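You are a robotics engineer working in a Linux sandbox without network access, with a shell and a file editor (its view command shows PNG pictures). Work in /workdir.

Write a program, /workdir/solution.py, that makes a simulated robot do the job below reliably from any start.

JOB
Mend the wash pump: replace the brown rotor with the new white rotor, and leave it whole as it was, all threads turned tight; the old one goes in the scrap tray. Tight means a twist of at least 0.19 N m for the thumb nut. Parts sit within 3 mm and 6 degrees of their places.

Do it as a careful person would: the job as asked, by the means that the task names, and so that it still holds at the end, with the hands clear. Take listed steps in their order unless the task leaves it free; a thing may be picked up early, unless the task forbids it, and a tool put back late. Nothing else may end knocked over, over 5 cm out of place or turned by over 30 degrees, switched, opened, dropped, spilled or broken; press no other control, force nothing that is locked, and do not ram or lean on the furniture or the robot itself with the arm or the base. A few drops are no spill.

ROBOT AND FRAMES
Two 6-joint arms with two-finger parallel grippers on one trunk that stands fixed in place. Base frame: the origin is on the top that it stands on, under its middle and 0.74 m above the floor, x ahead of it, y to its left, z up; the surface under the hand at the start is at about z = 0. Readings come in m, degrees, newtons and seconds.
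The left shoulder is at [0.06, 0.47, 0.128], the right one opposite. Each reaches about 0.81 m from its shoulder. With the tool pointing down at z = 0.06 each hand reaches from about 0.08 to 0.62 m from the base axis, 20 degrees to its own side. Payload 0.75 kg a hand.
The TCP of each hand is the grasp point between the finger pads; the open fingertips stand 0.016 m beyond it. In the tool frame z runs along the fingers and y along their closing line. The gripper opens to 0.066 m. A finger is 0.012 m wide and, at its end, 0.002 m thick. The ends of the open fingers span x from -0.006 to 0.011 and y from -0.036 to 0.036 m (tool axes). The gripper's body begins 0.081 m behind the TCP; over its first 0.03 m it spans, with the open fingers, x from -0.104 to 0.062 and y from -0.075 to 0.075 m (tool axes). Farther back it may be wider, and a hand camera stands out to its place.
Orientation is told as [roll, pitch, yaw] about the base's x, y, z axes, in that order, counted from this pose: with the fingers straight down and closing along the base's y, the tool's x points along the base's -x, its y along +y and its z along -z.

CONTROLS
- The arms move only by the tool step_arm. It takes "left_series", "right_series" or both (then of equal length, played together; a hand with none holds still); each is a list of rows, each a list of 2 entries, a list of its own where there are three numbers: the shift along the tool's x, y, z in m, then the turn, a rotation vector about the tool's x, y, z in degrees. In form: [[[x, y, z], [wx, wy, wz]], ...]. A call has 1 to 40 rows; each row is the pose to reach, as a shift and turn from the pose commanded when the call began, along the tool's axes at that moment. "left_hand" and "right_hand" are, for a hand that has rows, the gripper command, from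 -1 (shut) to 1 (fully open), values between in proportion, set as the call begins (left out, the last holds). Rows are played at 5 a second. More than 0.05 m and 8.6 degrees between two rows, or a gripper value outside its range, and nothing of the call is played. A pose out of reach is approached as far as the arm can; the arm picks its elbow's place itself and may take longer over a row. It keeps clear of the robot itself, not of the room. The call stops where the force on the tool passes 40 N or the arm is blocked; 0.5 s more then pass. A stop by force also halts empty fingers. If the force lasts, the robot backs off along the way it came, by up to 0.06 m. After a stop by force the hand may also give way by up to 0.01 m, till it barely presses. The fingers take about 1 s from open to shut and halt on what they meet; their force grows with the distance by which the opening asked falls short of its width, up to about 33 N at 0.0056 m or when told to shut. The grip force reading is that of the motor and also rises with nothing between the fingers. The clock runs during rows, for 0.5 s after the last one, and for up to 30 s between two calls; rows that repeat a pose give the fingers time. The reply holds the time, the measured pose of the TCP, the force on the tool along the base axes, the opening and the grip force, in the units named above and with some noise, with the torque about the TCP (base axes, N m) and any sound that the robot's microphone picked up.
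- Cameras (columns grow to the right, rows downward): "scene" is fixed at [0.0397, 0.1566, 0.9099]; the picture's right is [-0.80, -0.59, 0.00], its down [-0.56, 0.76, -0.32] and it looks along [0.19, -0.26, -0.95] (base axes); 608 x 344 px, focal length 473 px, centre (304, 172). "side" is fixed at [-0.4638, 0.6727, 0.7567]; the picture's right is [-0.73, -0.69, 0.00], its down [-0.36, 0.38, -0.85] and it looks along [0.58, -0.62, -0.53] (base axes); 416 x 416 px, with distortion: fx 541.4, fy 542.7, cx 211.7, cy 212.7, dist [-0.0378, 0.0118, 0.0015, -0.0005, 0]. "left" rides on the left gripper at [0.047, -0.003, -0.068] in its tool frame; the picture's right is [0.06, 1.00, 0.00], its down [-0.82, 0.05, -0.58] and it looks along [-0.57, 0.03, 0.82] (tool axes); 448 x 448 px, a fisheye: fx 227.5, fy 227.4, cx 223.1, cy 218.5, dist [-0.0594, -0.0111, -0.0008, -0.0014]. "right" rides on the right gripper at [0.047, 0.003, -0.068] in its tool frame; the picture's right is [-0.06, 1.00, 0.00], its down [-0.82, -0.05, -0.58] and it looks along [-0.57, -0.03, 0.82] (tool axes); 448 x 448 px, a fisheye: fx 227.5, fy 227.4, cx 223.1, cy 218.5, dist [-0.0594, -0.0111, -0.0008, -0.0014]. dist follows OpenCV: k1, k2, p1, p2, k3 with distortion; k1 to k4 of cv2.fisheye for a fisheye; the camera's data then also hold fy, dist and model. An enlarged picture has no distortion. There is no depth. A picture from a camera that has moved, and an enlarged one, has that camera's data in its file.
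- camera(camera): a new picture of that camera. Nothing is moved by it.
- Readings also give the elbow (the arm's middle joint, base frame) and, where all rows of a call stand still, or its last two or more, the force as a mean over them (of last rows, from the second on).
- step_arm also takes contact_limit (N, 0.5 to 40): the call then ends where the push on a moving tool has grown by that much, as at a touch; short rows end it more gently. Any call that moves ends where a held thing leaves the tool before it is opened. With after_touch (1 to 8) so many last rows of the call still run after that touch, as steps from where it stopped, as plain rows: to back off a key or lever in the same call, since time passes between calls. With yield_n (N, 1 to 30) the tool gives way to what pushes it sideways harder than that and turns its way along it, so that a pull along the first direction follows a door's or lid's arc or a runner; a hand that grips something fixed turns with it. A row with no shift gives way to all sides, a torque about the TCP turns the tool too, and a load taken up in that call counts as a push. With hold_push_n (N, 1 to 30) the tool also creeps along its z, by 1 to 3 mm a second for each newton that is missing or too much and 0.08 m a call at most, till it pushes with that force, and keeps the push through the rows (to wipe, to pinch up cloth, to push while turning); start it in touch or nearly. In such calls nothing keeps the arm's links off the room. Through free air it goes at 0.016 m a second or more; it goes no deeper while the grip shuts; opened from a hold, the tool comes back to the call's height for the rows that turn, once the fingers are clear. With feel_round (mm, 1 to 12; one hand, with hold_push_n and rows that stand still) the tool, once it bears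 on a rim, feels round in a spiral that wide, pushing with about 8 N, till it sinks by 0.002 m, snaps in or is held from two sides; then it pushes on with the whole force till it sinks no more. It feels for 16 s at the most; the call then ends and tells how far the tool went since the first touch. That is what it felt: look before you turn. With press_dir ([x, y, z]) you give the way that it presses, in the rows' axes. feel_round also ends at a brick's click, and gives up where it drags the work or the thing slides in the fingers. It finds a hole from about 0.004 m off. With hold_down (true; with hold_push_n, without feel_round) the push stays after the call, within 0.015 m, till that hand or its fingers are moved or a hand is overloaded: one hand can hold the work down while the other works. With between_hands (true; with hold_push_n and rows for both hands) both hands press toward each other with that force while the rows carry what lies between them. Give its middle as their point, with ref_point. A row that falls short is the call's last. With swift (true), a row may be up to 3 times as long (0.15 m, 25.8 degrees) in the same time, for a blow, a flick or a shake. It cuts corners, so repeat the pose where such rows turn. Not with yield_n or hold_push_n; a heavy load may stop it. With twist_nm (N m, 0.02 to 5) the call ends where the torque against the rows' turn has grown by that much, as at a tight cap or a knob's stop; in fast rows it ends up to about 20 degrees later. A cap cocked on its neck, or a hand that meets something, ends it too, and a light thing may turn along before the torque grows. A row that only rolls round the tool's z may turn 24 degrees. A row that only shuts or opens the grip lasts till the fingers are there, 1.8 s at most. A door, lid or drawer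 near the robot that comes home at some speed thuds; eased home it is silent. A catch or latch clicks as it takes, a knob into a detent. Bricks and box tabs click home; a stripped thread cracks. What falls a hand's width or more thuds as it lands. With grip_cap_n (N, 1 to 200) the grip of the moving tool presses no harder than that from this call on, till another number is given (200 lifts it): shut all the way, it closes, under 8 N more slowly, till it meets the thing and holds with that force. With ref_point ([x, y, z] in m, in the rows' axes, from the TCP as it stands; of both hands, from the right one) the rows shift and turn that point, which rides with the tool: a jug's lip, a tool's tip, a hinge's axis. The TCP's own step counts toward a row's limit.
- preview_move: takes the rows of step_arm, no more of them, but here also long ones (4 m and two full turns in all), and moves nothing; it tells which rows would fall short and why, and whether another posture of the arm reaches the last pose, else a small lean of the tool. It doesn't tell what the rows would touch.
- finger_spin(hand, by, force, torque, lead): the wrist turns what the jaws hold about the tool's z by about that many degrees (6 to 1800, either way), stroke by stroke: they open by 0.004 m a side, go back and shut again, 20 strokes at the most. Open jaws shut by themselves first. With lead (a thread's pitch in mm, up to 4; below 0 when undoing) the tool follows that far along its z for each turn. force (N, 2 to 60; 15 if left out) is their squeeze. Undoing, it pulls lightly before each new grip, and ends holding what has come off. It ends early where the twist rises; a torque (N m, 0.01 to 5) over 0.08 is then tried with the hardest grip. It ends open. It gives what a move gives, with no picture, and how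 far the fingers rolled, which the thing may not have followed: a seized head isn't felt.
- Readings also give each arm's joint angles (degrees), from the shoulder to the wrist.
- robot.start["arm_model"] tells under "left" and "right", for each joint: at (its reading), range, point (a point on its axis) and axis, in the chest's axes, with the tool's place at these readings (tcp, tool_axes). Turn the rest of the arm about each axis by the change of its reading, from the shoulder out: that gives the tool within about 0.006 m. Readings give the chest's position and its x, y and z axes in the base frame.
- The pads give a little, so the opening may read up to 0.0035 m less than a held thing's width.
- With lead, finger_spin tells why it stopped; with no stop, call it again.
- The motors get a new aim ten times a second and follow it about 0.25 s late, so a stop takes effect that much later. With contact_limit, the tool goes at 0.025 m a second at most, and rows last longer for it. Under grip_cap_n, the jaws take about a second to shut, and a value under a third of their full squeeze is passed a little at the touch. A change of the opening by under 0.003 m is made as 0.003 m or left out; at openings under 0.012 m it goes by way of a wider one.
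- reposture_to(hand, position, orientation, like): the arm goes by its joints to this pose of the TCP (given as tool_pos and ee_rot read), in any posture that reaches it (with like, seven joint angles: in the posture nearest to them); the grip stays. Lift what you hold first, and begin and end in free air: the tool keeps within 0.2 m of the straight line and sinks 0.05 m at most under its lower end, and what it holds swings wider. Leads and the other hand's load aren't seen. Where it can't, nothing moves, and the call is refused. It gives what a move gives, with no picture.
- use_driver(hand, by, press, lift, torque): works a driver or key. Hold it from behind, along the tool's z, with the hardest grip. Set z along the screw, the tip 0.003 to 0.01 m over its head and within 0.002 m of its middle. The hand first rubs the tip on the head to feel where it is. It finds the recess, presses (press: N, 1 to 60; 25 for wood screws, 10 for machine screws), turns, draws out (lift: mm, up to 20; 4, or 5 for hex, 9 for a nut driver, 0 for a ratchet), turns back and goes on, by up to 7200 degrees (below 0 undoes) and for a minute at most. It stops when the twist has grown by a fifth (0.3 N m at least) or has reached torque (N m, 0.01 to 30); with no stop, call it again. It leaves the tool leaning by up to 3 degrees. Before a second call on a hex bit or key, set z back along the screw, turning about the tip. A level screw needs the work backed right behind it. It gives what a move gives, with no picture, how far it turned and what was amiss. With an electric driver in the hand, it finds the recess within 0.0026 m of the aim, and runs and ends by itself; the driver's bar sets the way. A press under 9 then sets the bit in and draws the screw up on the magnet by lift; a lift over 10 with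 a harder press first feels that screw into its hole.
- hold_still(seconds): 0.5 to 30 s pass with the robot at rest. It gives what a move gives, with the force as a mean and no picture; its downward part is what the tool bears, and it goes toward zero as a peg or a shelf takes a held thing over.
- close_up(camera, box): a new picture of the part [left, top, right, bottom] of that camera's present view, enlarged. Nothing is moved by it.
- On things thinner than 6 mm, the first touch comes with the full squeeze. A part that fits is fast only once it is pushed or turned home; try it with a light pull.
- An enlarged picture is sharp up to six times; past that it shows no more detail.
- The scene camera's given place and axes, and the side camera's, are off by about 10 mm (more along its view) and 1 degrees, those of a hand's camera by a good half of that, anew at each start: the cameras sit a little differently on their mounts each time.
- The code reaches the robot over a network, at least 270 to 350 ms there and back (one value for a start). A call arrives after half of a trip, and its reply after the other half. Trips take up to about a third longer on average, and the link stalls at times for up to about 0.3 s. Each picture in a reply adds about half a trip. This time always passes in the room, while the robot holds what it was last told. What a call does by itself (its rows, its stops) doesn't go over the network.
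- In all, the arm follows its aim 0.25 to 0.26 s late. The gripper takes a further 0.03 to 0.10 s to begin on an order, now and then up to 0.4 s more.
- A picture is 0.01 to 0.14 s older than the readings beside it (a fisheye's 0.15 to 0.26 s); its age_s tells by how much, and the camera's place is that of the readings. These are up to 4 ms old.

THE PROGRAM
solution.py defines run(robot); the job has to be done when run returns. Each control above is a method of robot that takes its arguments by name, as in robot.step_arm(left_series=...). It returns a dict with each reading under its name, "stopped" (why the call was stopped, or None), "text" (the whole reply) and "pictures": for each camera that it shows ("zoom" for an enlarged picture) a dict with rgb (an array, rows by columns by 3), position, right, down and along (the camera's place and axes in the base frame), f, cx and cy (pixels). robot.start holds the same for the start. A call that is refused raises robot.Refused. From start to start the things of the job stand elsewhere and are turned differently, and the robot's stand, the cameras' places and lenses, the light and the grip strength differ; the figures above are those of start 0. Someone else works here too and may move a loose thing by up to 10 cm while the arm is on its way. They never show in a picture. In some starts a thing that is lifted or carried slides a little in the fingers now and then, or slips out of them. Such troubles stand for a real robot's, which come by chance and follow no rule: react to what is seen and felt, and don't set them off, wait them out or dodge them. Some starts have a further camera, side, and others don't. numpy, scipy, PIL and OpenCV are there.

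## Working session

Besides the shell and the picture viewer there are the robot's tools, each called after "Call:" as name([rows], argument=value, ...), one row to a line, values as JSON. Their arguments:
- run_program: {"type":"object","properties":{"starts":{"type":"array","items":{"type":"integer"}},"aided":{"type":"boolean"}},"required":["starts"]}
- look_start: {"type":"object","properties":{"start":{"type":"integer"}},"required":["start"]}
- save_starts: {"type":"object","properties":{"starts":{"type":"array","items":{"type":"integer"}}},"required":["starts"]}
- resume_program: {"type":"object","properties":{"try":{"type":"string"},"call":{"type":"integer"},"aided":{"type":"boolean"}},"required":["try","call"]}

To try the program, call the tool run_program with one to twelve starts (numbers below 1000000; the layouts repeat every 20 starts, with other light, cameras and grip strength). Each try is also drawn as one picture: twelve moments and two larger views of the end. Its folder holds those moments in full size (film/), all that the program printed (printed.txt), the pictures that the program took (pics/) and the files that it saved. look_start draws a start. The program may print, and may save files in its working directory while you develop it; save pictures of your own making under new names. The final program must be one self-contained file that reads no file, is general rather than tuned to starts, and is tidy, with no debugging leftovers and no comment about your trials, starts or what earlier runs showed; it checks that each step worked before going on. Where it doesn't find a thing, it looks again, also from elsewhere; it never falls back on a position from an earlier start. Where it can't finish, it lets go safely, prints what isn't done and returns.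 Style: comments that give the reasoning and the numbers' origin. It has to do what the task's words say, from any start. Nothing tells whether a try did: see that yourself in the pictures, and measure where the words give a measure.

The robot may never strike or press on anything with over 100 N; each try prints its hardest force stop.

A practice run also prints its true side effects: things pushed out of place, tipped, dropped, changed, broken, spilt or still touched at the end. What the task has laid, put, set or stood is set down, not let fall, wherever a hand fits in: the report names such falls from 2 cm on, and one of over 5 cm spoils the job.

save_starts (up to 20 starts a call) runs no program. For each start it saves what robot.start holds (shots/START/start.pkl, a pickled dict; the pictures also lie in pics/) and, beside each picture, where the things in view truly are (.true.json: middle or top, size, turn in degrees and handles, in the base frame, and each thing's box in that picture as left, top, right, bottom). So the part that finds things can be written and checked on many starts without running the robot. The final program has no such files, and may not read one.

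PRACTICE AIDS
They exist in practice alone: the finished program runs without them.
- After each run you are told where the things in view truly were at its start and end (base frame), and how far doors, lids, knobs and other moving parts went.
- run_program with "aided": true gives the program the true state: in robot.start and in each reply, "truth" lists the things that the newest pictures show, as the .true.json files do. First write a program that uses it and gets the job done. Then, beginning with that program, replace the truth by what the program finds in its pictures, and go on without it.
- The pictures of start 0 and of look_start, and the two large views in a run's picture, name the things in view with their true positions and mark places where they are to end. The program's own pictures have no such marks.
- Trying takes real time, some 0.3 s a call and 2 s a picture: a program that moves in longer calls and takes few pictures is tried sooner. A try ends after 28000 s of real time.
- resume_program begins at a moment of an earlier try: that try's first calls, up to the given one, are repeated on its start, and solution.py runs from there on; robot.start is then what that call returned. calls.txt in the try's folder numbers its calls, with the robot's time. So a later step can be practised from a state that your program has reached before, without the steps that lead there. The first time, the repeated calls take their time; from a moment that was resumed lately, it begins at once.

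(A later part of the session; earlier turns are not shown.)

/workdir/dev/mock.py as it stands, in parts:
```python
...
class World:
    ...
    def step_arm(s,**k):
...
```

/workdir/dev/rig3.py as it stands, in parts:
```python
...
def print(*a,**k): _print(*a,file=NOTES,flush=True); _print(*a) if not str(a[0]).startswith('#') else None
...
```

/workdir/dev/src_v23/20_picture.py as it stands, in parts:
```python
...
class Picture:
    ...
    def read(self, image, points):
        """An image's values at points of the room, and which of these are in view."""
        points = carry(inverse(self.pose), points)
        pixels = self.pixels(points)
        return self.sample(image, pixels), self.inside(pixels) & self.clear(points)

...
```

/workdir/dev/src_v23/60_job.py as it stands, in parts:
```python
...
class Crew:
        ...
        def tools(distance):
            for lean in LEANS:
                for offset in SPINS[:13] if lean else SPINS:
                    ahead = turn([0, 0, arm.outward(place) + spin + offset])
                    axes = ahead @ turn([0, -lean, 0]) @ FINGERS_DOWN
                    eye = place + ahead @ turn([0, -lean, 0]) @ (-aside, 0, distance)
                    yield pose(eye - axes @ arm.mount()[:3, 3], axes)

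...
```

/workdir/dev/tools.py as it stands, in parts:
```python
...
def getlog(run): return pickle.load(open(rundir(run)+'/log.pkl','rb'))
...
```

```bash
cd /workdir; cat runs/024_start210/printed.txt | cut -c1-160
```

```text
close [273.6 -21.8 114.3] 139.7 w 0.023 F [2.2, -6.4, 1.5] T -0.02  [269. -22. 103.] y129 t0 None
undo [274.2 -21.6 114.1] 142.9 w 0.023 F [2.3, -4.9, -0.8] T -0.3  [270. -22. 103.] y131 t0 None
undo [274.6 -21.6 114.2] 146.5 w 0.0234 F [2.0, -2.0, 0.0] T -0.5  [271. -22. 103.] y132 t0 None
undo [275.6 -21.9 114.3] 150.7 w 0.0234 F [5.6, -10.4, 4.4] T -0.45  [271. -22. 103.] y132 t0 None
undo [276.3 -22.2 114.3] 154.8 w 0.0238 F [4.4, -6.6, 0.2] T -0.39  [271. -22. 103.] y132 t0 None
undo [276.8 -21.7 114.8] 159.2 w 0.0234 F [2.6, -2.1, 1.2] T -0.2  [270. -21. 104.] y132 t0 None
undo [277.6 -21.5 115.2] 163.3 w 0.023 F [4.7, -6.9, 0.6] T -0.17  [270. -21. 104.] y132 t0 None
undo [278.5 -21.1 115.6] 167.3 w 0.023 F [0.7, 4.2, 0.3] T -0.38  [270. -21. 104.] y132 t1 None
back [277.5 -21.  115.2] 164.5 w 0.023 F [-0.4, 4.1, 0.1] T 0.07  [269. -21. 104.] y129 t1 None
back [277.6 -21.4 114.8] 160.6 w 0.023 F [4.0, -8.3, 2.9] T 0.08  [269. -21. 104.] y125 t1 None
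back [277.2 -21.7 115. ] 156.6 w 0.023 F [0.0, 2.3, -0.1] T 0.1  [269. -21. 104.] y121 t0 None
back [277.  -21.8 115.2] 152.3 w 0.023 F [4.1, -4.5, -0.5] T 0.07  [269. -21. 104.] y117 t1 None
back [276.9 -22.  115.2] 148.3 w 0.023 F [2.0, -6.3, -0.3] T 0.1  [269. -21. 104.] y113 t1 None
back [276.7 -22.1 115.3] 144.4 w 0.023 F [3.1, -6.2, -0.5] T 0.11  [269. -20. 104.] y109 t1 None
back [276.3 -22.3 115.6] 140.4 w 0.023 F [3.5, -7.3, -0.3] T 0.06  [269. -20. 104.] y105 t1 None
open [274.8 -21.6 115.6] 140.2 w 0.0347 F [0.7, -0.7, 1.3] T 0.0  [270. -21. 103.] y107 t0 None
close [274.  -21.6 115.5] 139.9 w 0.0234 F [-0.6, 0.1, 0.1] T 0.07  [269. -21. 103.] y106 t0 None
up [274.  -21.5 115.6] 139.9 w 0.0234 F [1.1, -2.2, -0.3] T 0.08  [269. -21. 103.] y106 t0 None
up [272.9 -19.8 117.8] 139.9 w 0.0234 F [-3.8, 8.3, -7.8] T 0.04  [268. -20. 105.] y105 t1 None
up [272.3 -18.7 119.7] 140.0 w 0.0234 F [-5.3, 12.5, -8.3] T 0.06  [267. -19. 107.] y105 t3 None
up [271.4 -17.9 121.2] 140.0 w 0.0234 F [-4.8, 12.4, -9.7] T 0.04  [267. -18. 109.] y104 t4 None
up [271.  -17.5 122. ] 139.9 w 0.0234 F [-6.0, 14.8, -10.5] T 0.04  [266. -17. 109.] y103 t4 None
up [270.5 -17.7 123.4] 139.9 w 0.0234 F [-6.8, 17.3, -13.7] T 0.06  [265. -17. 111.] y103 t5 None
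up [270.1 -17.3 125.9] 139.9 w 0.0234 F [-6.1, 16.6, -13.1] T 0.02  [265. -17. 113.] y103 t5 None
up [270.2 -17.8 128.1] 139.9 w 0.0234 F [-7.6, 16.7, -13.5] T 0.03  [265. -17. 115.] y102 t5 None
down [270.5 -18.3 128. ] 139.9 w 0.0234 F [-2.0, 6.1, -7.8] T 0.04  [266. -18. 115.] y102 t4 None
down [271.5 -19.6 126.8] 139.9 w 0.0234 F [1.1, -3.2, -4.0] T 0.04  [267. -19. 114.] y102 t3 None
down [271.7 -19.8 121.4] 139.8 w 0.0234 F [1.7, -4.7, -3.9] T 0.05  [267. -19. 109.] y102 t3 None
down [272.5 -20.7 119. ] 139.7 w 0.0234 F [3.3, -8.3, -1.4] T -0.01  [268. -20. 106.] y102 t2 None
down [273.6 -21.3 118.1] 139.7 w 0.0234 F [4.8, -9.0, -1.3] T -0.02  [269. -21. 105.] y102 t2 None
down [274.4 -22.3 115.8] 139.7 w 0.023 F [6.0, -14.5, 0.7] T -0.06  [270. -22. 103.] y102 t0 None
down [274.3 -22.5 115.5] 139.6 w 0.023 F [4.2, -12.0, 3.4] T -0.03  [270. -22. 103.] y101 t0 None
down [274.3 -22.5 115.5] 139.6 w 0.023 F [5.2, -10.8, 5.4] T -0.03  [270. -22. 103.] y101 t0 None
open [274.2 -22.1 114.7] 139.6 w 0.0351 F [2.2, -8.1, 1.2] T -0.05  [270. -22. 103.] y101 t0 None
wait [273.5 -21.5 115.2] 139.6 w 0.0351 F [1.0, -2.0, 0.9] T -0.02  [270. -22. 103.] y101 t0 None
close [273.6 -22.1 114. ] 139.5 w 0.0234 F [2.9, -10.2, 2.2] T 0.03  [270. -22. 103.] y101 t0 None
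undo [273.6 -21.9 114. ] 143.1 w 0.0234 F [3.4, -8.7, 0.4] T -0.04  [270. -22. 103.] y105 t0 None
undo [273.6 -21.9 114.1] 147.1 w 0.0234 F [1.3, -1.5, 0.8] T -0.09  [270. -22. 103.] y109 t0 None
undo [273.5 -21.7 114.1] 151.3 w 0.023 F [2.4, -4.9, 0.1] T -0.07  [269. -22. 103.] y113 t0 None
undo [273.5 -21.7 114.1] 155.4 w 0.023 F [2.3, -4.8, 0.1] T -0.07  [269. -22. 103.] y117 t0 None
undo [273.5 -21.7 114.1] 159.0 w 0.023 F [1.6, -2.4, 0.8] T -0.05  [269. -22. 103.] y121 t0 None
undo [273.5 -21.7 114.1] 163.0 w 0.023 F [0.3, -3.8, -0.1] T -0.02  [269. -22. 103.] y125 t0 None
undo [273.4 -21.4 114.2] 167.2 w 0.023 F [-0.1, 0.7, 0.5] T -0.05  [269. -22. 103.] y129 t0 None
back [273.6 -21.8 115.7] 164.0 w 0.023 F [1.8, -6.8, 0.6] T 0.07  [270. -22. 105.] y126 t0 None
back [273.4 -21.9 115.6] 159.9 w 0.023 F [1.9, -5.2, 1.5] T 0.05  [270. -23. 104.] y122 t0 None
back [273.7 -21.8 116.5] 156.0 w 0.023 F [0.6, -1.2, 0.0] T 0.07  [270. -22. 105.] y118 t0 None
back [273.2 -21.2 116.7] 151.8 w 0.023 F [-1.8, 7.6, -3.5] T 0.04  [269. -22. 105.] y113 t0 None
back [273.6 -21.7 116.8] 148.2 w 0.023 F [0.8, 0.5, -0.5] T 0.05  [270. -22. 105.] y110 t0 None
back [273.3 -21.5 114.3] 144.0 w 0.023 F [-0.6, 2.7, -4.1] T 0.08  [269. -22. 103.] y106 t0 None
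back [273.3 -21.6 114.2] 139.9 w 0.023 F [0.2, -2.2, -0.6] T 0.1  [269. -22. 103.] y102 t0 None
back [273.3 -21.8 113.9] 135.9 w 0.023 F [3.1, -10.6, 2.0] T 0.05  [269. -22. 103.] y97 t0 None
back [273.3 -21.8 113.9] 132.0 w 0.023 F [2.9, -9.1, 2.7] T 0.1  [269. -22. 103.] y94 t0 None
back [273.2 -21.1 114.4] 128.1 w 0.023 F [-1.1, 4.7, -4.7] T 0.05  [269. -21. 103.] y89 t0 None
back [273.2 -21.1 114.3] 124.2 w 0.023 F [1.3, -4.7, -0.8] T 0.11  [269. -21. 103.] y86 t0 None
back [273.3 -21.4 114. ] 120.3 w 0.023 F [1.7, -5.9, -0.2] T 0.09  [269. -22. 103.] y82 t0 None
undo [273.3 -21.4 114. ] 123.2 w 0.023 F [2.5, -3.9, -1.2] T -0.07  [269. -22. 103.] y84 t0 None
undo [273.3 -21.4 113.9] 127.2 w 0.023 F [0.4, -1.2, -2.1] T -0.07  [269. -22. 103.] y88 t0 None
undo [273.3 -21.4 114. ] 131.2 w 0.023 F [-2.3, 6.3, -4.9] T -0.08  [269. -22. 103.] y92 t0 None
undo [273.  -21.  114.7] 135.3 w 0.023 F [-2.7, 8.3, -6.0] T -0.09  [269. -21. 103.] y96 t0 None
undo [273.  -21.  114.7] 139.2 w 0.023 F [-1.9, 5.1, -4.7] T -0.09  [269. -21. 103.] y100 t0 None
undo [273.  -21.  114.6] 143.3 w 0.023 F [-0.9, 3.7, -3.0] T -0.09  [269. -21. 103.] y104 t0 None
undo [273.  -21.  114.7] 147.3 w 0.023 F [-1.4, 6.4, -2.3] T -0.02  [269. -21. 103.] y108 t0 None
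undo [273.  -21.  114.8] 151.4 w 0.023 F [0.1, -0.7, -1.0] T -0.04  [269. -21. 104.] y112 t0 None
undo [273.1 -21.3 114.9] 155.4 w 0.023 F [0.7, -2.4, -1.1] T 0.0  [269. -22. 104.] y116 t0 None
undo [273.1 -21.1 114.9] 159.3 w 0.023 F [-0.3, 2.4, -1.3] T -0.09  [269. -21. 104.] y120 t0 None
undo [273.3 -21.4 114.9] 163.4 w 0.023 F [1.4, 0.0, -0.4] T -0.09  [269. -22. 104.] y124 t0 None
undo [273.3 -21.5 115. ] 167.4 w 0.023 F [1.0, -1.1, -0.7] T -0.09  [269. -22. 104.] y128 t0 None
```

```bash
cd /workdir; cat > dev/xn_head.py <<'E'
import numpy as np
def run(robot):
    def show(tag,r):
        t=r.get('truth'); s=''
        for x in (t['things'] if isinstance(t,dict) else t):
            if 'nut' in x['name'] and x['centre'][2]>0.05: s+=f" {np.round(1000*np.array(x['centre']),1)} y{x['yaw']:.0f} t{x.get('tilt')}"
        print(tag,np.round(1000*np.array(r['left_tool_pos']),1),r['left_ee_rot'][2],'w',r['left_width'],'Fz',r['left_contact_force'][2],'T',r['left_torque'][2],s,r['stopped'] and r['stopped'][:50])
    def step(tag,z=0,w=0,n=2,**k):
        r=robot.step_arm(left_series=[[[0,0,-z*(i+1)/n/1000],[0,0,-w*(i+1)/n]] for i in range(n)],**k); show(tag,r); return r
E
(cat dev/xn_head.py; cat <<'E'
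    step('close',n=6,left_hand=-1)
    for i in range(5): r=step('up',z=2.5)
    for i in range(4): step('undo',w=3)
    for i in range(3): r=step('up',z=2.5)
E
) > solution.py; OMP_NUM_THREADS=1 python - <<'E'
exec(open('/workdir/dev/tools.py').read())
LOG=getlog('/workdir/runs/023_start219')
for n in range(83,96):
    r=LOG[n][2]; print(n,r.get('clock'),r.get('left_tool_pos'),r.get('left_grip_force'))
E
for r in 016_start5 018_start21 018_start26 020_start54 021_start63 022_start96; do echo == $r; grep -B4 -A1 "fingers have lost" runs/$r/notes.txt | cut -c1-150; done
```

```text
83 199.0 [0.2732, 0.1315, 0.1136] 33.1
84 None None None
85 204.2 [0.2729, 0.1317, 0.1138] 0.1
86 208.8 [0.2727, 0.1314, 0.1144] 32.2
87 None None None
88 213.9 [0.2729, 0.1312, 0.1145] 0.1
89 218.7 [0.2727, 0.1316, 0.1146] 32.6
90 None None None
91 221.3 [0.2728, 0.1316, 0.1148] 33.0
92 223.2 [0.2728, 0.1332, 0.1243] 33.0
93 224.9 [0.2726, 0.133, 0.1325] 23.5
94 227.3 [0.2727, 0.1329, 0.1325] 0.1
95 230.0 [0.2727, 0.1331, 0.1703] 0.0
== 016_start5
#401 t=1090 seat left 
#415 down first thumb nut [ 0.6  -1.52  1.25 -0.81 -1.39 -0.06]
#417 stroke -1 23 False 97.53 [-0.56  0.45 14.56] 0.04
#418 SOUND heard: thud, thud
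the fingers have lost the first thumb nut; trying again
#419 t=1152 back_off left
== 018_start21
#103 t=247 search first thumb nut
#103 t=247 identify left first thumb nut  
#111 identify first thumb nut [229.3   85.95 109.98] | t0 y-7 z102 0.75/0.89 c0.97/0.98 133
#126 STOP step_arm stopped in row 11 (left hand): the held thing left the tool; the commanded pose is now the measured one
the fingers have lost the first thumb nut; trying again
#126 t=302 back_off left
== 018_start26
#170 t=456 search second thumb nut
#170 t=456 identify left second thumb nut  
#178 identify second thumb nut [205.1  -17.35 110.  ] | t0 y-9 z102 0.79/0.95 c0.94/0.95 151
#197 STOP step_arm stopped in row 16 (left hand): the held thing left the tool; the commanded pose is now the measured one
the fingers have lost the second thumb nut; trying again
#197 t=535 back_off left
#216 STOP step_arm stopped in row 11 (left hand): the held thing left the tool; the commanded pose is now the measured one
the fingers have lost the second thumb nut; trying again
#216 t=589 back_off left
== 020_start54
#115 t=282 search first thumb nut
#115 t=282 identify left first thumb nut  
#123 identify first thumb nut [264.25 184.9  104.18] | t1 y2 z96 0.75/0.91 c0.96/0.99 137
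#137 STOP step_arm stopped in row 14 (left hand): the held thing left the tool; the commanded pose is now the measured one
the fingers have lost the first thumb nut; trying again
#137 t=330 back_off left
== 021_start63
#151 t=401 find second thumb nut
#151 t=401 identify left second thumb nut  
#159 identify second thumb nut [213.9   32.78 110.03] | t0 y-8 z102 0.79/0.93 c0.96/0.96 150
#174 STOP step_arm stopped in row 17 (left hand): the held thing left the tool; the commanded pose is now the measured one
the fingers have lost the second thumb nut; trying again
#174 t=458 back_off left
== 022_start96
#110 t=290 find first thumb nut
#110 t=290 identify left first thumb nut  
#118 identify first thumb nut [171.15  66.44 104.86] | t0 y-0 z97 0.96/0.92 c0.99/0.96 183
#133 STOP step_arm stopped in row 12 (left hand): the held thing left the tool; the commanded pose is now the measured one
the fingers have lost the first thumb nut; trying again
#133 t=346 back_off left
```

Call:
resume_program(try="023_start210", call=190, aided=true)

```text
start 210: the program ran to its end; ended at 594 s after 13 calls; force stops 0; side effects: wj thumb1 is still touched; picture: runs/025_start210/film.png
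truly, at the start (base frame, m): pump motor middle [0.256, 0.03, 0.055], turned -90.0 degrees; white rotor middle [0.069, -0.068, 0.023], turned -33.0 degrees; diffuser ring middle [0.27, 0.03, 0.071], turned -90.0 degrees; pump housing middle [0.286, 0.03, 0.086], turned -90.0 degrees; thumb nut middle [0.27, 0.082, 0.097], turned -90.0 degrees; thumb nut middle [0.27, -0.022, 0.097], turned -90.0 degrees; scrap top [0.358, -0.138, 0.004], turned 13.0 degrees; scrap tray middle [0.358, -0.138, 0.015], turned 13.0 degrees; leaflet middle [0.588, 0.079, 0.133], turned -98.0 degrees
truly, at the end (base frame, m): pump motor middle [0.255, 0.03, 0.055], turned -91.0 degrees; white rotor middle [0.069, -0.068, 0.023], turned -33.0 degrees; pump housing middle [0.286, 0.03, 0.086], turned -91.0 degrees; thumb nut middle [0.248, 0.201, 0.007], turned 72.0 degrees; thumb nut middle [0.268, -0.021, 0.123], turned 141.0 degrees; scrap top [0.358, -0.138, 0.004], turned 13.0 degrees; scrap tray middle [0.358, -0.138, 0.015], turned 13.0 degrees; leaflet middle [0.588, 0.079, 0.133], turned -98.0 degrees
close [273.6 -21.8 114.3] 139.7 w 0.023 Fz 1.5 T -0.02  [269. -22. 103.] y129 t0 None
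up [273.6 -21.8 114.3] 139.7 w 0.023 Fz -4.5 T -0.01  [269. -22. 103.] y129 t0 None
up [273.4 -21.4 114.6] 139.7 w 0.023 Fz -3.7 T 0.0  [269. -21. 103.] y129 t0 None
up [273.3 -21.3 116. ] 139.7 w 0.023 Fz -4.4 T 0.01  [269. -21. 105.] y129 t0 None
up [272.7 -20.3 120.1] 139.8 w 0.023 Fz -4.2 T 0.0  [268. -20. 109.] y129 t1 None
up [272.9 -20.5 122.5] 139.8 w 0.023 Fz -2.6 T 0.03  [268. -20. 111.] y129 t0 None
undo [272.6 -20.2 124.4] 142.6 w 0.023 Fz -3.5 T -0.05  [268. -20. 113.] y132 t1 None
undo [273.2 -20.4 125.1] 145.4 w 0.023 Fz -2.9 T -0.09  [269. -20. 114.] y135 t0 None
undo [272.9 -21.  126.2] 148.3 w 0.023 Fz -0.4 T -0.08  [268. -21. 115.] y138 t0 None
undo [272.5 -20.2 126.9] 151.6 w 0.023 Fz -3.1 T -0.03  [268. -20. 116.] y141 t0 None
up [272.6 -21.  130.1] 151.7 w 0.023 Fz -2.9 T -0.05  [268. -21. 119.] y141 t0 None
up [272.6 -20.5 131. ] 151.7 w 0.023 Fz -2.9 T -0.08  [268. -21. 120.] y141 t0 None
up [272.  -20.7 134.8] 151.7 w 0.023 Fz -3.0 T -0.08  [268. -21. 123.] y141 t0 None
```

```bash
cd /workdir; (cat dev/xn_head.py; cat <<'E'
    step('close',n=6,left_hand=-1)
    step('back',w=-18,n=4)
    step('open',n=6,left_hand=0.07)
    show('wait',robot.hold_still(seconds=10))
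    step('close',n=6,left_hand=-1)
    step('undo',w=60,n=15,twist_nm=0.15)
    for i in range(5): r=step('up',z=2.5)
    step('up',z=12,n=4)
    step('open',n=6,left_hand=0.3)
    step('down',z=-24,n=8)
    show('wait',robot.hold_still(seconds=30))
    step('close',n=6,left_hand=-1)
    step('undo',w=60,n=8,twist_nm=0.15)
    for i in range(5): r=step('up',z=2.5)
    step('up',z=12,n=4)
    step('open',n=6,left_hand=0.3)
    step('down',z=-24,n=8)
    step('roll',w=100,n=8)
    show('wait',robot.hold_still(seconds=30))
    step('close',n=6,left_hand=-1)
    step('back',w=-100,n=8)
    step('open',n=6,left_hand=0.07)
    step('close',n=6,left_hand=-1)
    step('undo',w=160,n=20,twist_nm=0.15)
    for i in range(5): r=step('up',z=2.5)
E
) > solution.py
```

```text
(no output)
```

Call:
resume_program(try="023_start210", call=190, aided=true)

```text
start 210: the program ran to its end; ended at 713 s after 37 calls; force stops 0; side effects: wj thumb1 is still touched; picture: runs/026_start210/film.png
truly, at the start (base frame, m): pump motor middle [0.256, 0.03, 0.055], turned -90.0 degrees; white rotor middle [0.069, -0.068, 0.023], turned -33.0 degrees; diffuser ring middle [0.27, 0.03, 0.071], turned -90.0 degrees; pump housing middle [0.286, 0.03, 0.086], turned -90.0 degrees; thumb nut middle [0.27, 0.082, 0.097], turned -90.0 degrees; thumb nut middle [0.27, -0.022, 0.097], turned -90.0 degrees; scrap top [0.358, -0.138, 0.004], turned 13.0 degrees; scrap tray middle [0.358, -0.138, 0.015], turned 13.0 degrees; leaflet middle [0.588, 0.079, 0.133], turned -98.0 degrees
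truly, at the end (base frame, m): pump motor middle [0.255, 0.03, 0.055], turned -90.0 degrees; white rotor middle [0.069, -0.068, 0.023], turned -33.0 degrees; pump housing middle [0.285, 0.031, 0.086], turned -90.0 degrees; thumb nut middle [0.248, 0.201, 0.007], turned 72.0 degrees; thumb nut middle [0.269, -0.021, 0.113], turned -117.0 degrees; scrap top [0.358, -0.138, 0.004], turned 13.0 degrees; scrap tray middle [0.358, -0.138, 0.015], turned 13.0 degrees; leaflet middle [0.588, 0.079, 0.133], turned -98.0 degrees
-3.3 T -0.06  [269. -21. 108.] y171 t0 None
up [273.2 -20.4 123.1] -178.5 w 0.023 Fz -2.7 T -0.04  [269. -21. 111.] y171 t0 None
up [272.9 -20.6 125.9] -178.4 w 0.023 Fz -2.7 T 0.01  [269. -21. 114.] y171 t0 None
up [272.5 -20.6 137.3] -178.3 w 0.023 Fz -3.8 T -0.04  [268. -21. 126.] y171 t0 None
open [271.9 -21.  138.7] -178.3 w 0.0433 Fz -1.5 T -0.04  [269. -22. 103.] y170 t0 None
down [272.6 -23.1 118.3] -178.5 w 0.0433 Fz 1.4 T -0.06  [269. -22. 103.] y170 t0 None
wait [272.7 -22.1 117.3] -178.4 w 0.0433 Fz 0.9 T -0.03  [269. -22. 103.] y170 t0 None
close [272.9 -21.9 117.3] -178.4 w 0.023 Fz 0.5 T -0.01  [269. -22. 103.] y170 t0 None
undo [275.4 -21.1 117.4] -172.3 w 0.0234 Fz 2.3 T 0.06  [271. -22. 103.] y169 t0 stopped in row 3 (left hand): the torque grew by t
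up [275.4 -21.2 117.4] -172.5 w 0.0234 Fz -2.0 T 0.1  [271. -22. 103.] y169 t0 None
up [275.  -20.8 117.9] -172.6 w 0.0234 Fz -5.3 T 0.03  [270. -21. 103.] y169 t0 None
up [274.4 -20.3 119.5] -172.6 w 0.0234 Fz -3.8 T 0.02  [269. -21. 105.] y170 t1 None
up [274.2 -20.2 121.5] -172.6 w 0.0234 Fz -3.7 T 0.0  [269. -21. 107.] y170 t1 None
up [274.1 -19.9 127.4] -172.6 w 0.0234 Fz -2.9 T -0.05  [269. -21. 113.] y170 t1 None
up [273.6 -20.7 142.2] -172.3 w 0.0234 Fz -3.2 T -0.03  [269. -21. 127.] y170 t1 None
open [274.1 -21.6 145.6] -172.3 w 0.0433 Fz -3.4 T 0.03  [269. -22. 103.] y-178 t0 None
down [274.4 -22.5 121.3] -172.8 w 0.0433 Fz 2.2 T -0.03  [269. -22. 103.] y-178 t0 None
roll [274.  -22.3 119.5] -73.1 w 0.0433 Fz 1.7 T -0.03  [269. -22. 103.] y-178 t0 None
wait [274.  -21.8 119. ] -72.9 w 0.0433 Fz 0.1 T -0.02  [269. -22. 103.] y-178 t0 None
close [273.8 -21.9 119. ] -72.7 w 0.0234 Fz 1.4 T -0.01  [270. -21. 103.] y-178 t0 None
back [272.4 -21.7 118.4] -172.3 w 0.0234 Fz 5.0 T 0.05  [270. -22. 103.] y83 t0 None
open [272.8 -22.  118.4] -172.8 w 0.0355 Fz 0.2 T 0.05  [270. -22. 103.] y83 t0 None
close [272.9 -21.9 118.4] -172.8 w 0.0234 Fz 0.2 T 0.02  [270. -22. 103.] y83 t0 None
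undo [273.8 -21.2 119.6] -13.1 w 0.0234 Fz 0.3 T -0.06  [269. -22. 104.] y-117 t1 None
up [273.7 -20.9 119.6] -13.1 w 0.0234 Fz -3.6 T -0.03  [269. -21. 104.] y-117 t1 None
up [273.6 -20.7 120.1] -13.0 w 0.0234 Fz -3.4 T -0.08  [269. -21. 104.] y-117 t0 None
up [273.3 -20.4 123.9] -13.0 w 0.0234 Fz -3.0 T -0.05  [269. -21. 108.] y-117 t0 None
up [273.3 -20.  126.1] -12.9 w 0.0234 Fz -2.5 T -0.02  [269. -20. 110.] y-117 t0 None
up [273.3 -20.2 129.3] -12.9 w 0.0234 Fz -2.7 T -0.07  [269. -21. 113.] y-117 t0 None
```

```bash
cd /workdir; cat runs/026_start210/printed.txt | cut -c1-160
```

```text
close [273.6 -21.8 114.3] 139.7 w 0.023 Fz 1.5 T -0.02  [269. -22. 103.] y129 t0 None
back [273.5 -21.9 114.3] 122.4 w 0.023 Fz -0.3 T 0.04  [269. -22. 103.] y112 t0 None
open [273.1 -20.8 114.7] 122.1 w 0.0351 Fz -1.7 T 0.05  [269. -22. 103.] y112 t0 None
wait [273.  -21.3 115.6] 122.0 w 0.0351 Fz -0.7 T 0.04  [269. -22. 103.] y112 t0 None
close [273.2 -21.9 114.8] 122.0 w 0.023 Fz 2.3 T 0.01  [269. -22. 103.] y112 t0 None
undo [273.2 -20.9 114.8] -178.8 w 0.023 Fz 0.1 T -0.04  [269. -21. 103.] y171 t0 None
up [273.2 -20.9 114.9] -178.6 w 0.023 Fz -2.5 T -0.1  [269. -21. 103.] y171 t0 None
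up [273.2 -20.8 115.2] -178.6 w 0.023 Fz -3.0 T -0.05  [269. -21. 103.] y171 t0 None
up [273.1 -20.3 119.8] -178.5 w 0.023 Fz -3.3 T -0.06  [269. -21. 108.] y171 t0 None
up [273.2 -20.4 123.1] -178.5 w 0.023 Fz -2.7 T -0.04  [269. -21. 111.] y171 t0 None
up [272.9 -20.6 125.9] -178.4 w 0.023 Fz -2.7 T 0.01  [269. -21. 114.] y171 t0 None
up [272.5 -20.6 137.3] -178.3 w 0.023 Fz -3.8 T -0.04  [268. -21. 126.] y171 t0 None
open [271.9 -21.  138.7] -178.3 w 0.0433 Fz -1.5 T -0.04  [269. -22. 103.] y170 t0 None
down [272.6 -23.1 118.3] -178.5 w 0.0433 Fz 1.4 T -0.06  [269. -22. 103.] y170 t0 None
wait [272.7 -22.1 117.3] -178.4 w 0.0433 Fz 0.9 T -0.03  [269. -22. 103.] y170 t0 None
close [272.9 -21.9 117.3] -178.4 w 0.023 Fz 0.5 T -0.01  [269. -22. 103.] y170 t0 None
undo [275.4 -21.1 117.4] -172.3 w 0.0234 Fz 2.3 T 0.06  [271. -22. 103.] y169 t0 stopped in row 3 (left hand): the torque grew by t
up [275.4 -21.2 117.4] -172.5 w 0.0234 Fz -2.0 T 0.1  [271. -22. 103.] y169 t0 None
up [275.  -20.8 117.9] -172.6 w 0.0234 Fz -5.3 T 0.03  [270. -21. 103.] y169 t0 None
up [274.4 -20.3 119.5] -172.6 w 0.0234 Fz -3.8 T 0.02  [269. -21. 105.] y170 t1 None
up [274.2 -20.2 121.5] -172.6 w 0.0234 Fz -3.7 T 0.0  [269. -21. 107.] y170 t1 None
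up [274.1 -19.9 127.4] -172.6 w 0.0234 Fz -2.9 T -0.05  [269. -21. 113.] y170 t1 None
up [273.6 -20.7 142.2] -172.3 w 0.0234 Fz -3.2 T -0.03  [269. -21. 127.] y170 t1 None
open [274.1 -21.6 145.6] -172.3 w 0.0433 Fz -3.4 T 0.03  [269. -22. 103.] y-178 t0 None
down [274.4 -22.5 121.3] -172.8 w 0.0433 Fz 2.2 T -0.03  [269. -22. 103.] y-178 t0 None
roll [274.  -22.3 119.5] -73.1 w 0.0433 Fz 1.7 T -0.03  [269. -22. 103.] y-178 t0 None
wait [274.  -21.8 119. ] -72.9 w 0.0433 Fz 0.1 T -0.02  [269. -22. 103.] y-178 t0 None
close [273.8 -21.9 119. ] -72.7 w 0.0234 Fz 1.4 T -0.01  [270. -21. 103.] y-178 t0 None
back [272.4 -21.7 118.4] -172.3 w 0.0234 Fz 5.0 T 0.05  [270. -22. 103.] y83 t0 None
open [272.8 -22.  118.4] -172.8 w 0.0355 Fz 0.2 T 0.05  [270. -22. 103.] y83 t0 None
close [272.9 -21.9 118.4] -172.8 w 0.0234 Fz 0.2 T 0.02  [270. -22. 103.] y83 t0 None
undo [273.8 -21.2 119.6] -13.1 w 0.0234 Fz 0.3 T -0.06  [269. -22. 104.] y-117 t1 None
up [273.7 -20.9 119.6] -13.1 w 0.0234 Fz -3.6 T -0.03  [269. -21. 104.] y-117 t1 None
up [273.6 -20.7 120.1] -13.0 w 0.0234 Fz -3.4 T -0.08  [269. -21. 104.] y-117 t0 None
up [273.3 -20.4 123.9] -13.0 w 0.0234 Fz -3.0 T -0.05  [269. -21. 108.] y-117 t0 None
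up [273.3 -20.  126.1] -12.9 w 0.0234 Fz -2.5 T -0.02  [269. -20. 110.] y-117 t0 None
up [273.3 -20.2 129.3] -12.9 w 0.0234 Fz -2.7 T -0.07  [269. -21. 113.] y-117 t0 None
```

```bash
cd /workdir; cat dev/mock.py; cat dev/m7.py; cat dev/ed.py; cat dev/t38.py
```

```text
# kinematic dry run with mocked vision: tests the planning and the recovery logic
exec(open('/workdir/dev/tools.py').read())
import traceback,time,io,contextlib
from types import SimpleNamespace as NS
from multiprocessing import Pool
W=None
def note(*a): pass
def _cyl(a,b,r,n=48):
    a,b=np.array(a,float),np.array(b,float); R=swing(UP,unit(b-a)); c=circle((0,0,0),r,1,count=n)[:,:3]@R.T
    return np.vstack([a+c,b+c])
_P=np.vstack([_cyl((0,0,0),(0,0,32),28.75),_cyl((0,0,32),(0,0,56),14.9),_cyl((20,-8.7,16.5),(60,-8.7,16.5),9)]+[_cyl((0,y,0),(0,y,32),8) for y in STUDS])-(3,-1,24)
_C=circle((0,0,0),1,1,count=96)[:,:3]
def topple(axes):
    """the housing's axes after it has rolled to rest"""
    step=2.0; h=lambda D:(D@_P.T).max(-1)
    while step>0.1:
        D=(-UP*np.cos(np.radians(step))+_C*np.sin(np.radians(step))); k=np.argmin(h(D@axes))
        if h(D[k]@axes)<h(-UP@axes)-1e-9: axes=swing(D[k],-UP)@axes
        else: step/=2
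    return swing(axes[:,2],UP)@axes if axes[2,2]>0.99 else swing(axes[:,2],-UP)@axes if axes[2,2]<-0.99 else axes
class World:
    class Refused(Exception): pass
    roll=0.5
    def __init__(s,layout,seed,p):
        s.rng=np.random.default_rng(seed); s.p=p; s.log=[]; s.calls=0; s.clock=0; s.drops=0; s.hits={}
        s.start=pickle.load(open(f'/workdir/shots/{layout}/start.pkl','rb')); T={}
        for f in glob.glob(f'/workdir/shots/{layout}/pics/*.true.json'):
            for x in json.load(open(f))['things']: T[x['name']]=x
        T.setdefault('leaflet',dict(centre=[0.52,0.15,0],yaw=-90))
        c=lambda n:1000*np.array(T[n]['centre'])*(1,1,0)
        P=upright(c('pump motor')+(14,0,0))
        s.plate,s.motor=Plate('plate',P),Motor('motor',P); s.mast=Mast('mast',np.eye(4))
        s.leaflet=Leaflet('leaflet',upright(c('leaflet'),T['leaflet']['yaw']+90)@pose((-96.5,0,0)))
        s.trueleaf=Thing('leaflet',s.leaflet.pose); s.trueleaf.solids=[(x+15,-195,x+15,195,15,0,min(2*x,265)) for x in range(2,190,6)]
        s.tray=Thing('tray',upright(c('scrap tray'),T['scrap tray']['yaw'])); s.tray.solids=[(-73,y,73,y,2,0,30) for y in (-53,53)]+[(x,-53,x,53,2,0,30) for x in (-73,73)]
        s.parts={p.name:p for p in [Nut('first thumb nut',P@pose((0,52,90))),Nut('second thumb nut',P@pose((0,-52,90))),Housing('housing',P@pose((0,0,58))),Ring('diffuser ring',P@pose((0,0,58))),Rotor('brown rotor'),Rotor('white rotor')]}
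        s.parts['brown rotor'].pose=P@pose((0,0,32)); s.parts['white rotor'].pose=upright(c('white rotor'))
        s.block=Thing('block',upright((P[0,3]-55,-165,0),90)); s.block.solids=[(-45,y,45,y,8,0,30) for y in(-14,0,14)]
        s.bench=Bench([s.plate,s.motor,s.mast,s.trueleaf,s.tray]+list(s.parts.values()))
        if all(distances(carry(inverse(t.pose),carry(s.block.pose,s.block.skin(15))),t.solids).min()>0 for t in s.bench.things): s.bench.things.append(s.block)
        s.arms={}
        for side in('left','right'):
            ch=Chain(s.start,side); q=np.array(s.start[side+'_joint angles'])[Chain.JOINTS]
            s.arms[side]=NS(chain=ch,q=q,tool=ch.solve(q)[0],width=66.,held=None,shoulder=ch.points[1],side=side)
        s.start.update(s.reply())
    def say(s,*a): s.log.append(f'{s.calls} '+' '.join(str(x) for x in a))
    def reply(s,stopped=None,text=''):
        r=dict(stopped=stopped,text=text,clock=s.clock)
        for side,a in s.arms.items():
            r.update({side+'_tool_pos':a.tool[:3,3]/1000,side+'_ee_rot':Rotation.from_matrix(a.tool[:3,:3]@FINGERS_DOWN).as_euler('xyz',degrees=True),side+'_joint angles':np.insert(a.q,2,0),side+'_width':a.width/1000,side+'_torque':[0,0,getattr(a,'twist',0.1)]})
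        return r
    def stud(s,p):
        l=carry(inverse(s.plate.pose),p.pose[:3,3]); return isinstance(p,Nut) and min(length(l[:2]-(0,y)) for y in STUDS)<2 and l[2]<97
    def rest(s,p,xy,tilt,yaw):
        if isinstance(p,Housing): axes=topple(p.pose[:3,:3] if yaw is None else Rotation.random(random_state=int(s.rng.integers(1e9))).as_matrix())
        else: axes=turn([0,0,yaw])@turn([tilt,0,0])
        l=carry(inverse(s.tray.pose),np.r_[xy,0]); z=4*(abs(l[0])<73 and abs(l[1])<53)
        p.pose=pose(np.r_[xy-axes[:2,2]*p.height/2,z-(p.skin()@axes[2]).min()],axes)
    def free(s,p): return all(distances(carry(inverse(t.pose),carry(p.pose,p.skin(-0.3))),t.solids).min()>0 for t in s.bench.things if t is not p) and distances(carry(inverse(s.plate.pose),p.middle[None]*(1,1,0)),s.plate.solids)[0]>0
    def fall(s,p):
        at=p.middle[:2]; s.drops+=1
        for k in range(500):
            s.rest(p,at+s.rng.normal(0,45+k/4,2),s.rng.choice(p.rests),s.rng.uniform(0,360))
            if s.free(p): break
        if s.rng.random()<s.roll:
            way=turn([0,0,s.rng.uniform(0,360)])[0]
            for k in range(60):
                old=p.pose; p.pose=shifted(old,2*way)
                if not s.free(p) or p.middle[0]<-120: p.pose=old; break
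        s.say('DROP',p.name,p.middle.round(),round(tilt_of(p.pose)))
    def step_arm(s,**k):
        s.calls+=1; side='left' if 'left_series' in k else 'right'; a=s.arms[side]; rows=k[side+'_series']; text=''
        assert 1<=len(rows)<=40
        where=[f.name for f in traceback.extract_stack() if f.filename.endswith(('60_job.py','70_mend.py')) and f.name not in('run','persist','move_part','put')]
        if side+'_hand' in k:
            w=33*(k[side+'_hand']+1)
            if w==0 and not a.held:
                w0=a.width; a.width=0
                ys=np.arange(-33,33.1,0.25); pads=np.array([(3,y,z) for z in (TIP-2,TIP-6,TIP-10) for y in ys]); best=0
                for p in s.parts.values():
                    if p.name in('diffuser ring','brown rotor','white rotor') and p.pose[2,3]>30 and any(q is not p and not isinstance(q,Nut) and q.radius!=17 and q.name<'z' and q.pose[2,3]>50 and length((q.pose-p.pose)[:2,3])<3 and (q.name=='housing' or p.radius==17) for q in s.parts.values()): continue
                    inside=(distances(carry(inverse(p.pose)@a.tool,pads),p.solids)<0)&(np.abs(pads[:,1])<w0/2+1)
                    if inside.sum()>best: best=inside.sum(); got=p; span=np.ptp(pads[inside,1])
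                if best>10: p=got; a.held=p; p.grip=inverse(a.tool)@p.pose; a.width=span-0.8; a.z0=a.tool[2,3]; a.slip=s.rng.random()<s.p and s.drops<3
            elif w>0:
                a.width=w; p=a.held; a.held=None
                if p is not None and p.pose[2,3]<28 or p is not None and tilt_of(p.pose)>10:
                    t=tilt_of(p.pose); low=carry(p.pose,p.skin())[:,2].min(); n=min(p.rests,key=lambda r:abs(r-t)+(0 if r else 15))
                    if low>12: s.say('LET FALL',p.name,low)
                    yaw=yaw_of(p.pose) if t<10 else np.degrees(np.arctan2(p.pose[0,2],-p.pose[1,2]))
                    if isinstance(p,Housing): yaw=None
                    s.rest(p,p.middle[:2],n,yaw); s.say('set',p.name,p.middle.round(),round(t),'->',round(tilt_of(p.pose)))
                elif p is not None and not s.stud(p): p.pose[2,3]=max(p.pose[2,3],p.seat)
        t0=a.tool; last=np.eye(4)
        for i,(sh,ro) in enumerate(rows):
            n=nudge(np.r_[1000*np.array(sh),ro]); d=six_of(inverse(last)@n); last=n; s.clock+=0.2
            if length(d[:3])>50 or length(d[3:])>(24 if length(d[3:5])<1e-6 else 8.6): raise s.Refused(f'row {d}')
            q,miss=a.chain.angles_for(t0@n,a.q)
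            if miss>0.5: text='out of reach'; s.hits['reach '+'>'.join(where)]=miss
            old=a.tool; a.q=q; a.tool=a.chain.solve(q)[0]; p=a.held
            if p is not None and s.stud(p) and where[-1] in('stroke','tighten'):
                z=p.pose[2,3]-d[5]/360; a.twist=0.1+max(0,90-z)*360*0.012; p.pose[2,3]=min(z,96); p.grip=inverse(a.tool)@p.pose
                if z<90-0.03 and 'twist_nm' in k: return s.reply('twist')
            elif p is not None:
                p.pose=a.tool@p.grip
                if a.slip and a.tool[2,3]>a.z0+20: a.held=None; a.width=0; s.fall(p); return s.reply('held thing left the tool')
            if length(d)>4 or i==len(rows)-1:
                for t in s.bench.things:
                    if t is p or t not in(s.mast,s.trueleaf) and a.tool[2,3]>190: continue
                    load=carry(p.grip,p.skin()) if p is not None and where[-1] in('travel',) else None
                    r=Bench.room(NS(heights=s.bench.heights,known=lambda ig:[t]),a,a.tool,a.width,(),load)
                    if r<-4.5: key=f'hit {t.name} '+'>'.join(where); s.hits[key]=min(r,s.hits.get(key,0))
        return s.reply(None,text)
    def truemap(s):
        m=np.zeros(GRID.shape[:2],bool)
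        l=carry(inverse(s.tray.pose),GRID); m|=(np.abs(l[...,0])<78)&(np.abs(l[...,1])<58)
        for t in s.bench.things:
            near=np.linalg.norm(GRID-t.pose[:3,3]*(1,1,0),axis=-1)<t.span+60
            for z in(4,12,25): m[near]|=distances(carry(inverse(t.pose),GRID[near]+z*UP),t.solids)<1
        return m
def _picture(self,points=None): W.calls+=1; return NS(pose=self.tool@self.mount())
Arm.picture=_picture
def _sight(self,arm,thing,slack,reach=25,depths=(0,),least=0.5):
    W.calls+=1; t=W.parts.get(thing.name)
    if t is None: return True
    if length(t.middle-thing.middle)>15 or t.pose[:3,2]@thing.pose[:3,2]<0.9: return False
    thing.pose=t.pose.copy(); return True
Crew.sight=_sight
def _see_plate(self,arm,guess=None): W.calls+=1; arm.learnt=True; return True
Crew.see_plate=_see_plate
def _scene(self): self.leaflet.pose=W.leaflet.pose; return [NS(pose=pose((40,150,910)))]
Crew.scene_pictures=_scene
best_fit=lambda *a,**k:NS(share=1,view=a[2])
find_pump=lambda p:W.plate.pose
find_tray=lambda p:W.tray.pose[:3,3]+4*UP if length((p.pose-W.tray.pose)[:2,3])<0.8*p.pose[2,3] else None
def _survey(self,picture):
    eye=picture.pose[:3,3]; seen=np.linalg.norm(GRID-eye,axis=-1)<1.45*eye[2]; plain=~W.truemap()
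    shown=~self.hides(GRID[seen],eye,margin=5)
    self.bare[seen],self.clutter[seen]=shown&plain[seen],shown&~plain[seen]
    self.heights=30.0*cv2.morphologyEx(self.clutter.astype(np.uint8),cv2.MORPH_OPEN,np.ones((2,2),np.uint8))
Bench.survey=_survey
def spots_like(picture,part,tops):
    c=carry(W.parts[part.name].pose,part.heart*UP); c[2]=part.heart
    return c[None] if length((picture.pose[:3,3]-c)[:2])<(0.9 if picture.pose[2,3]>250 else 1.5)*picture.pose[2,3] else np.zeros((0,3))
likely_poses=lambda picture,part,spot,sup:[W.parts[part.name].pose]
def _judge(self,arm,picture,part,guesses):
    t=W.parts[part.name]; return [NS(pose=t.pose.copy(),share=float(length((g-t.pose)[:3,3])<12),colour=1,worth=1 if length((g-t.pose)[:3,3])<12 else -9,count=50) for g in guesses]
Repair.judge=_judge
import functools
_hp=hand_points; _hpc=functools.lru_cache(None)(_hp); hand_points=lambda w:_hpc(round(w))
WIGGLE=WIGGLE[-8:]*0
Arm.tool_at=lambda s,q,e=None:s.chain.solve(q)[0]
_af=Chain.angles_for
Chain.angles_for=lambda s,t,q,f=None:_af(s,t,q)
_hid=hidden
def hidden(points,eye,solids,beyond=False):
    out=np.zeros(len(points),bool); ray=points[:,:2]-eye[:2]; n=(ray**2).sum(1)+1e-9
    for so in solids:
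        c=np.array([so[0]+so[2],so[1]+so[3]])/2; R=np.hypot(so[2]-so[0],so[3]-so[1])/2+so[4]
        t=np.clip(ray@(c-eye[:2])/n,np.clip((eye[2]-so[6])/(eye[2]-points[:,2]+1e-9),0,1),1); k=(((eye[:2]+t[:,None]*ray-c)**2).sum(1)<R*R)&~out
        if k.any(): out[k]=_hid(points[k],eye,[so])
    return out
def one(a):
    global W
    W=World(*a); t=time.process_time(); out=io.StringIO()
    class O:
        def write(s,x): x.strip() and W.say('>>',x)
    with contextlib.redirect_stdout(O()):
        try: run(W)
        except Exception: W.say(traceback.format_exc())
    ok='mended' in W.log[-1]
    L=W.log if (not ok or V) else [l for l in W.log if 'DROP' in l or '>>' in l and 'slipped' not in l and 'left the tool' not in l and 'mended' not in l]
    return f'== {a} {"ok" if ok else "FAIL"} calls {W.calls} cpu {time.process_time()-t:.0f}\n'+''.join('   '+l+'\n' for l in L)+''.join(f'   !! {k} {v:.1f}\n' for k,v in W.hits.items())
if __name__=='__main__':
    p=float(sys.argv[1]); seed=int(sys.argv[2]); L=[int(x) for x in sys.argv[3:]] or range(20); V=len(L)<3
    for r in Pool(2).imap(one,[(l,seed*100+l,p) for l in L]): print(r,end='',flush=True)
# one fallen part, to be stood up on bare bench
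exec(open('/workdir/dev/mock.py').read().split("if __name__")[0])
def case(seed):
    global W
    rng=np.random.default_rng(seed); layout=seed%20; W=World(layout,seed,0); W.roll=0.7; job=Repair(W); t=time.process_time()
    job.plate.pose=job.motor.pose=W.plate.pose; job.leaflet.pose=W.leaflet.pose; job.tray=find_tray(NS(pose=raised(W.tray.pose,500)))
    order=job.nuts+[job.housing,job.ring,job.old_rotor,job.new_rotor]; k=rng.integers(6); k=int(os.environ.get('K',k)); part=order[k]
    for p in order: p.pose=W.parts[p.name].pose
    for a in(job.left,job.right): a.learnt=True
    for y in(-200,200): job.bench.survey(NS(pose=pose((200,y,400))))
    for a in(job.left,job.right): a.move(job.rest_pose(a))
    for p in order[:min(k,4)]:
        p.pose=W.parts[p.name].pose=upright(job.bench.free_places(p,job.parking(job.left),35)[0]); job.bench.survey(NS(pose=pose((200,200,400))))
    if k==5: job.old_rotor.pose=W.parts['brown rotor'].pose=upright(job.tray)
    job.working=job.arm_for(part,part.middle); W.fall(W.parts[part.name]); part.lose(); picks=[]
    g=job.grasp
    def grasp(arm,p,girth): g(arm,p,girth); picks.append((arm.side[0],round(girth),round(p.lean)))
    job.grasp=grasp
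    class O:
        def write(s,x): x.strip() and W.say('>>',x)
    ok=True
    with contextlib.redirect_stdout(O()):
        try: job.persist(lambda:job.move_part(part,lambda p:p.stands and len(picks)>0))
        except Trouble as e: ok=False; W.say('STOP',e)
    return f'{seed} {"ok" if ok else "FAIL"} cpu {time.process_time()-t:.0f} {W.log[0]} {picks}\n'+''.join('      '+l+'\n' for l in W.log[1:] if '>>' in l or not ok or V)+''.join(f'      !! {k} {v:.1f}\n' for k,v in W.hits.items())
if __name__=='__main__':
    A=sys.argv[1:]; L=range(*map(int,A[0].split(':'))) if ':' in A[0] else [int(x) for x in A]; V=len(L)<3
    for r in Pool(2).imap(case,L): print(r,end='',flush=True)
def sub(f,a,b,n=1):
    f='/workdir/'+f; s=open(f).read(); assert s.count(a)>=1,(f,a); open(f,'w').write(s.replace(a,b) if n==0 else s.replace(a,b,n))
def between(f,a,b,new):
    f='/workdir/'+f; s=open(f).read(); i=s.index(a); j=s.index(b,i) if b else len(s); open(f,'w').write(s[:i]+new+s[j:])
exec(open('/workdir/dev/t27.py').read())
run='/workdir/runs/022_start88'
for call in (329,369,398,430,458,577,606):
    job,LOG=replay(run,6,call); h=job.housing; arm=job.left
    level=np.degrees(np.arctan2(h.pose[2,1],h.pose[2,0])); row=[]
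    for point,girth,endwise in [(None,h.girth,False)]+h.spare_grips:
        got=None; why={}
        for lean,spin in product(sorted(range(-180,181,4),key=abs),SPINS):
            hold=h.hold(lean,level+spin+180*(lean>0),point,endwise); t=h.pose@hold
            if tilt_of(t)>180-SLANT:
                short=max(0,2.5-lowest_tip(t,opening(girth))); t=raised(t,short)
                w='short' if short>=6 else 'closes' if distances(carry(hold,hand_points(girth+3)),h.solids).min()<=0 else 'back' if not arm.reaches(t@pose((0,0,-90))) else 'reach' if not arm.reaches(t) else 'lift' if not arm.reaches(raised(t,60)) else 'room' if job.choose(arm,[t],opening(girth),lift=60)[1]<0.5 else None
                if w is None: got=(lean,spin); break
                if abs(lean)<=104: why[w]=why.get(w,0)+1
        row.append((got,why))
    print(call,h.middle,round(tilt_of(h.pose)),'top toward',round(np.degrees(np.arctan2(h.pose[1,2],h.pose[0,2]))-arm.outward(h.middle)))
    for r in row: print('     ',r)
```

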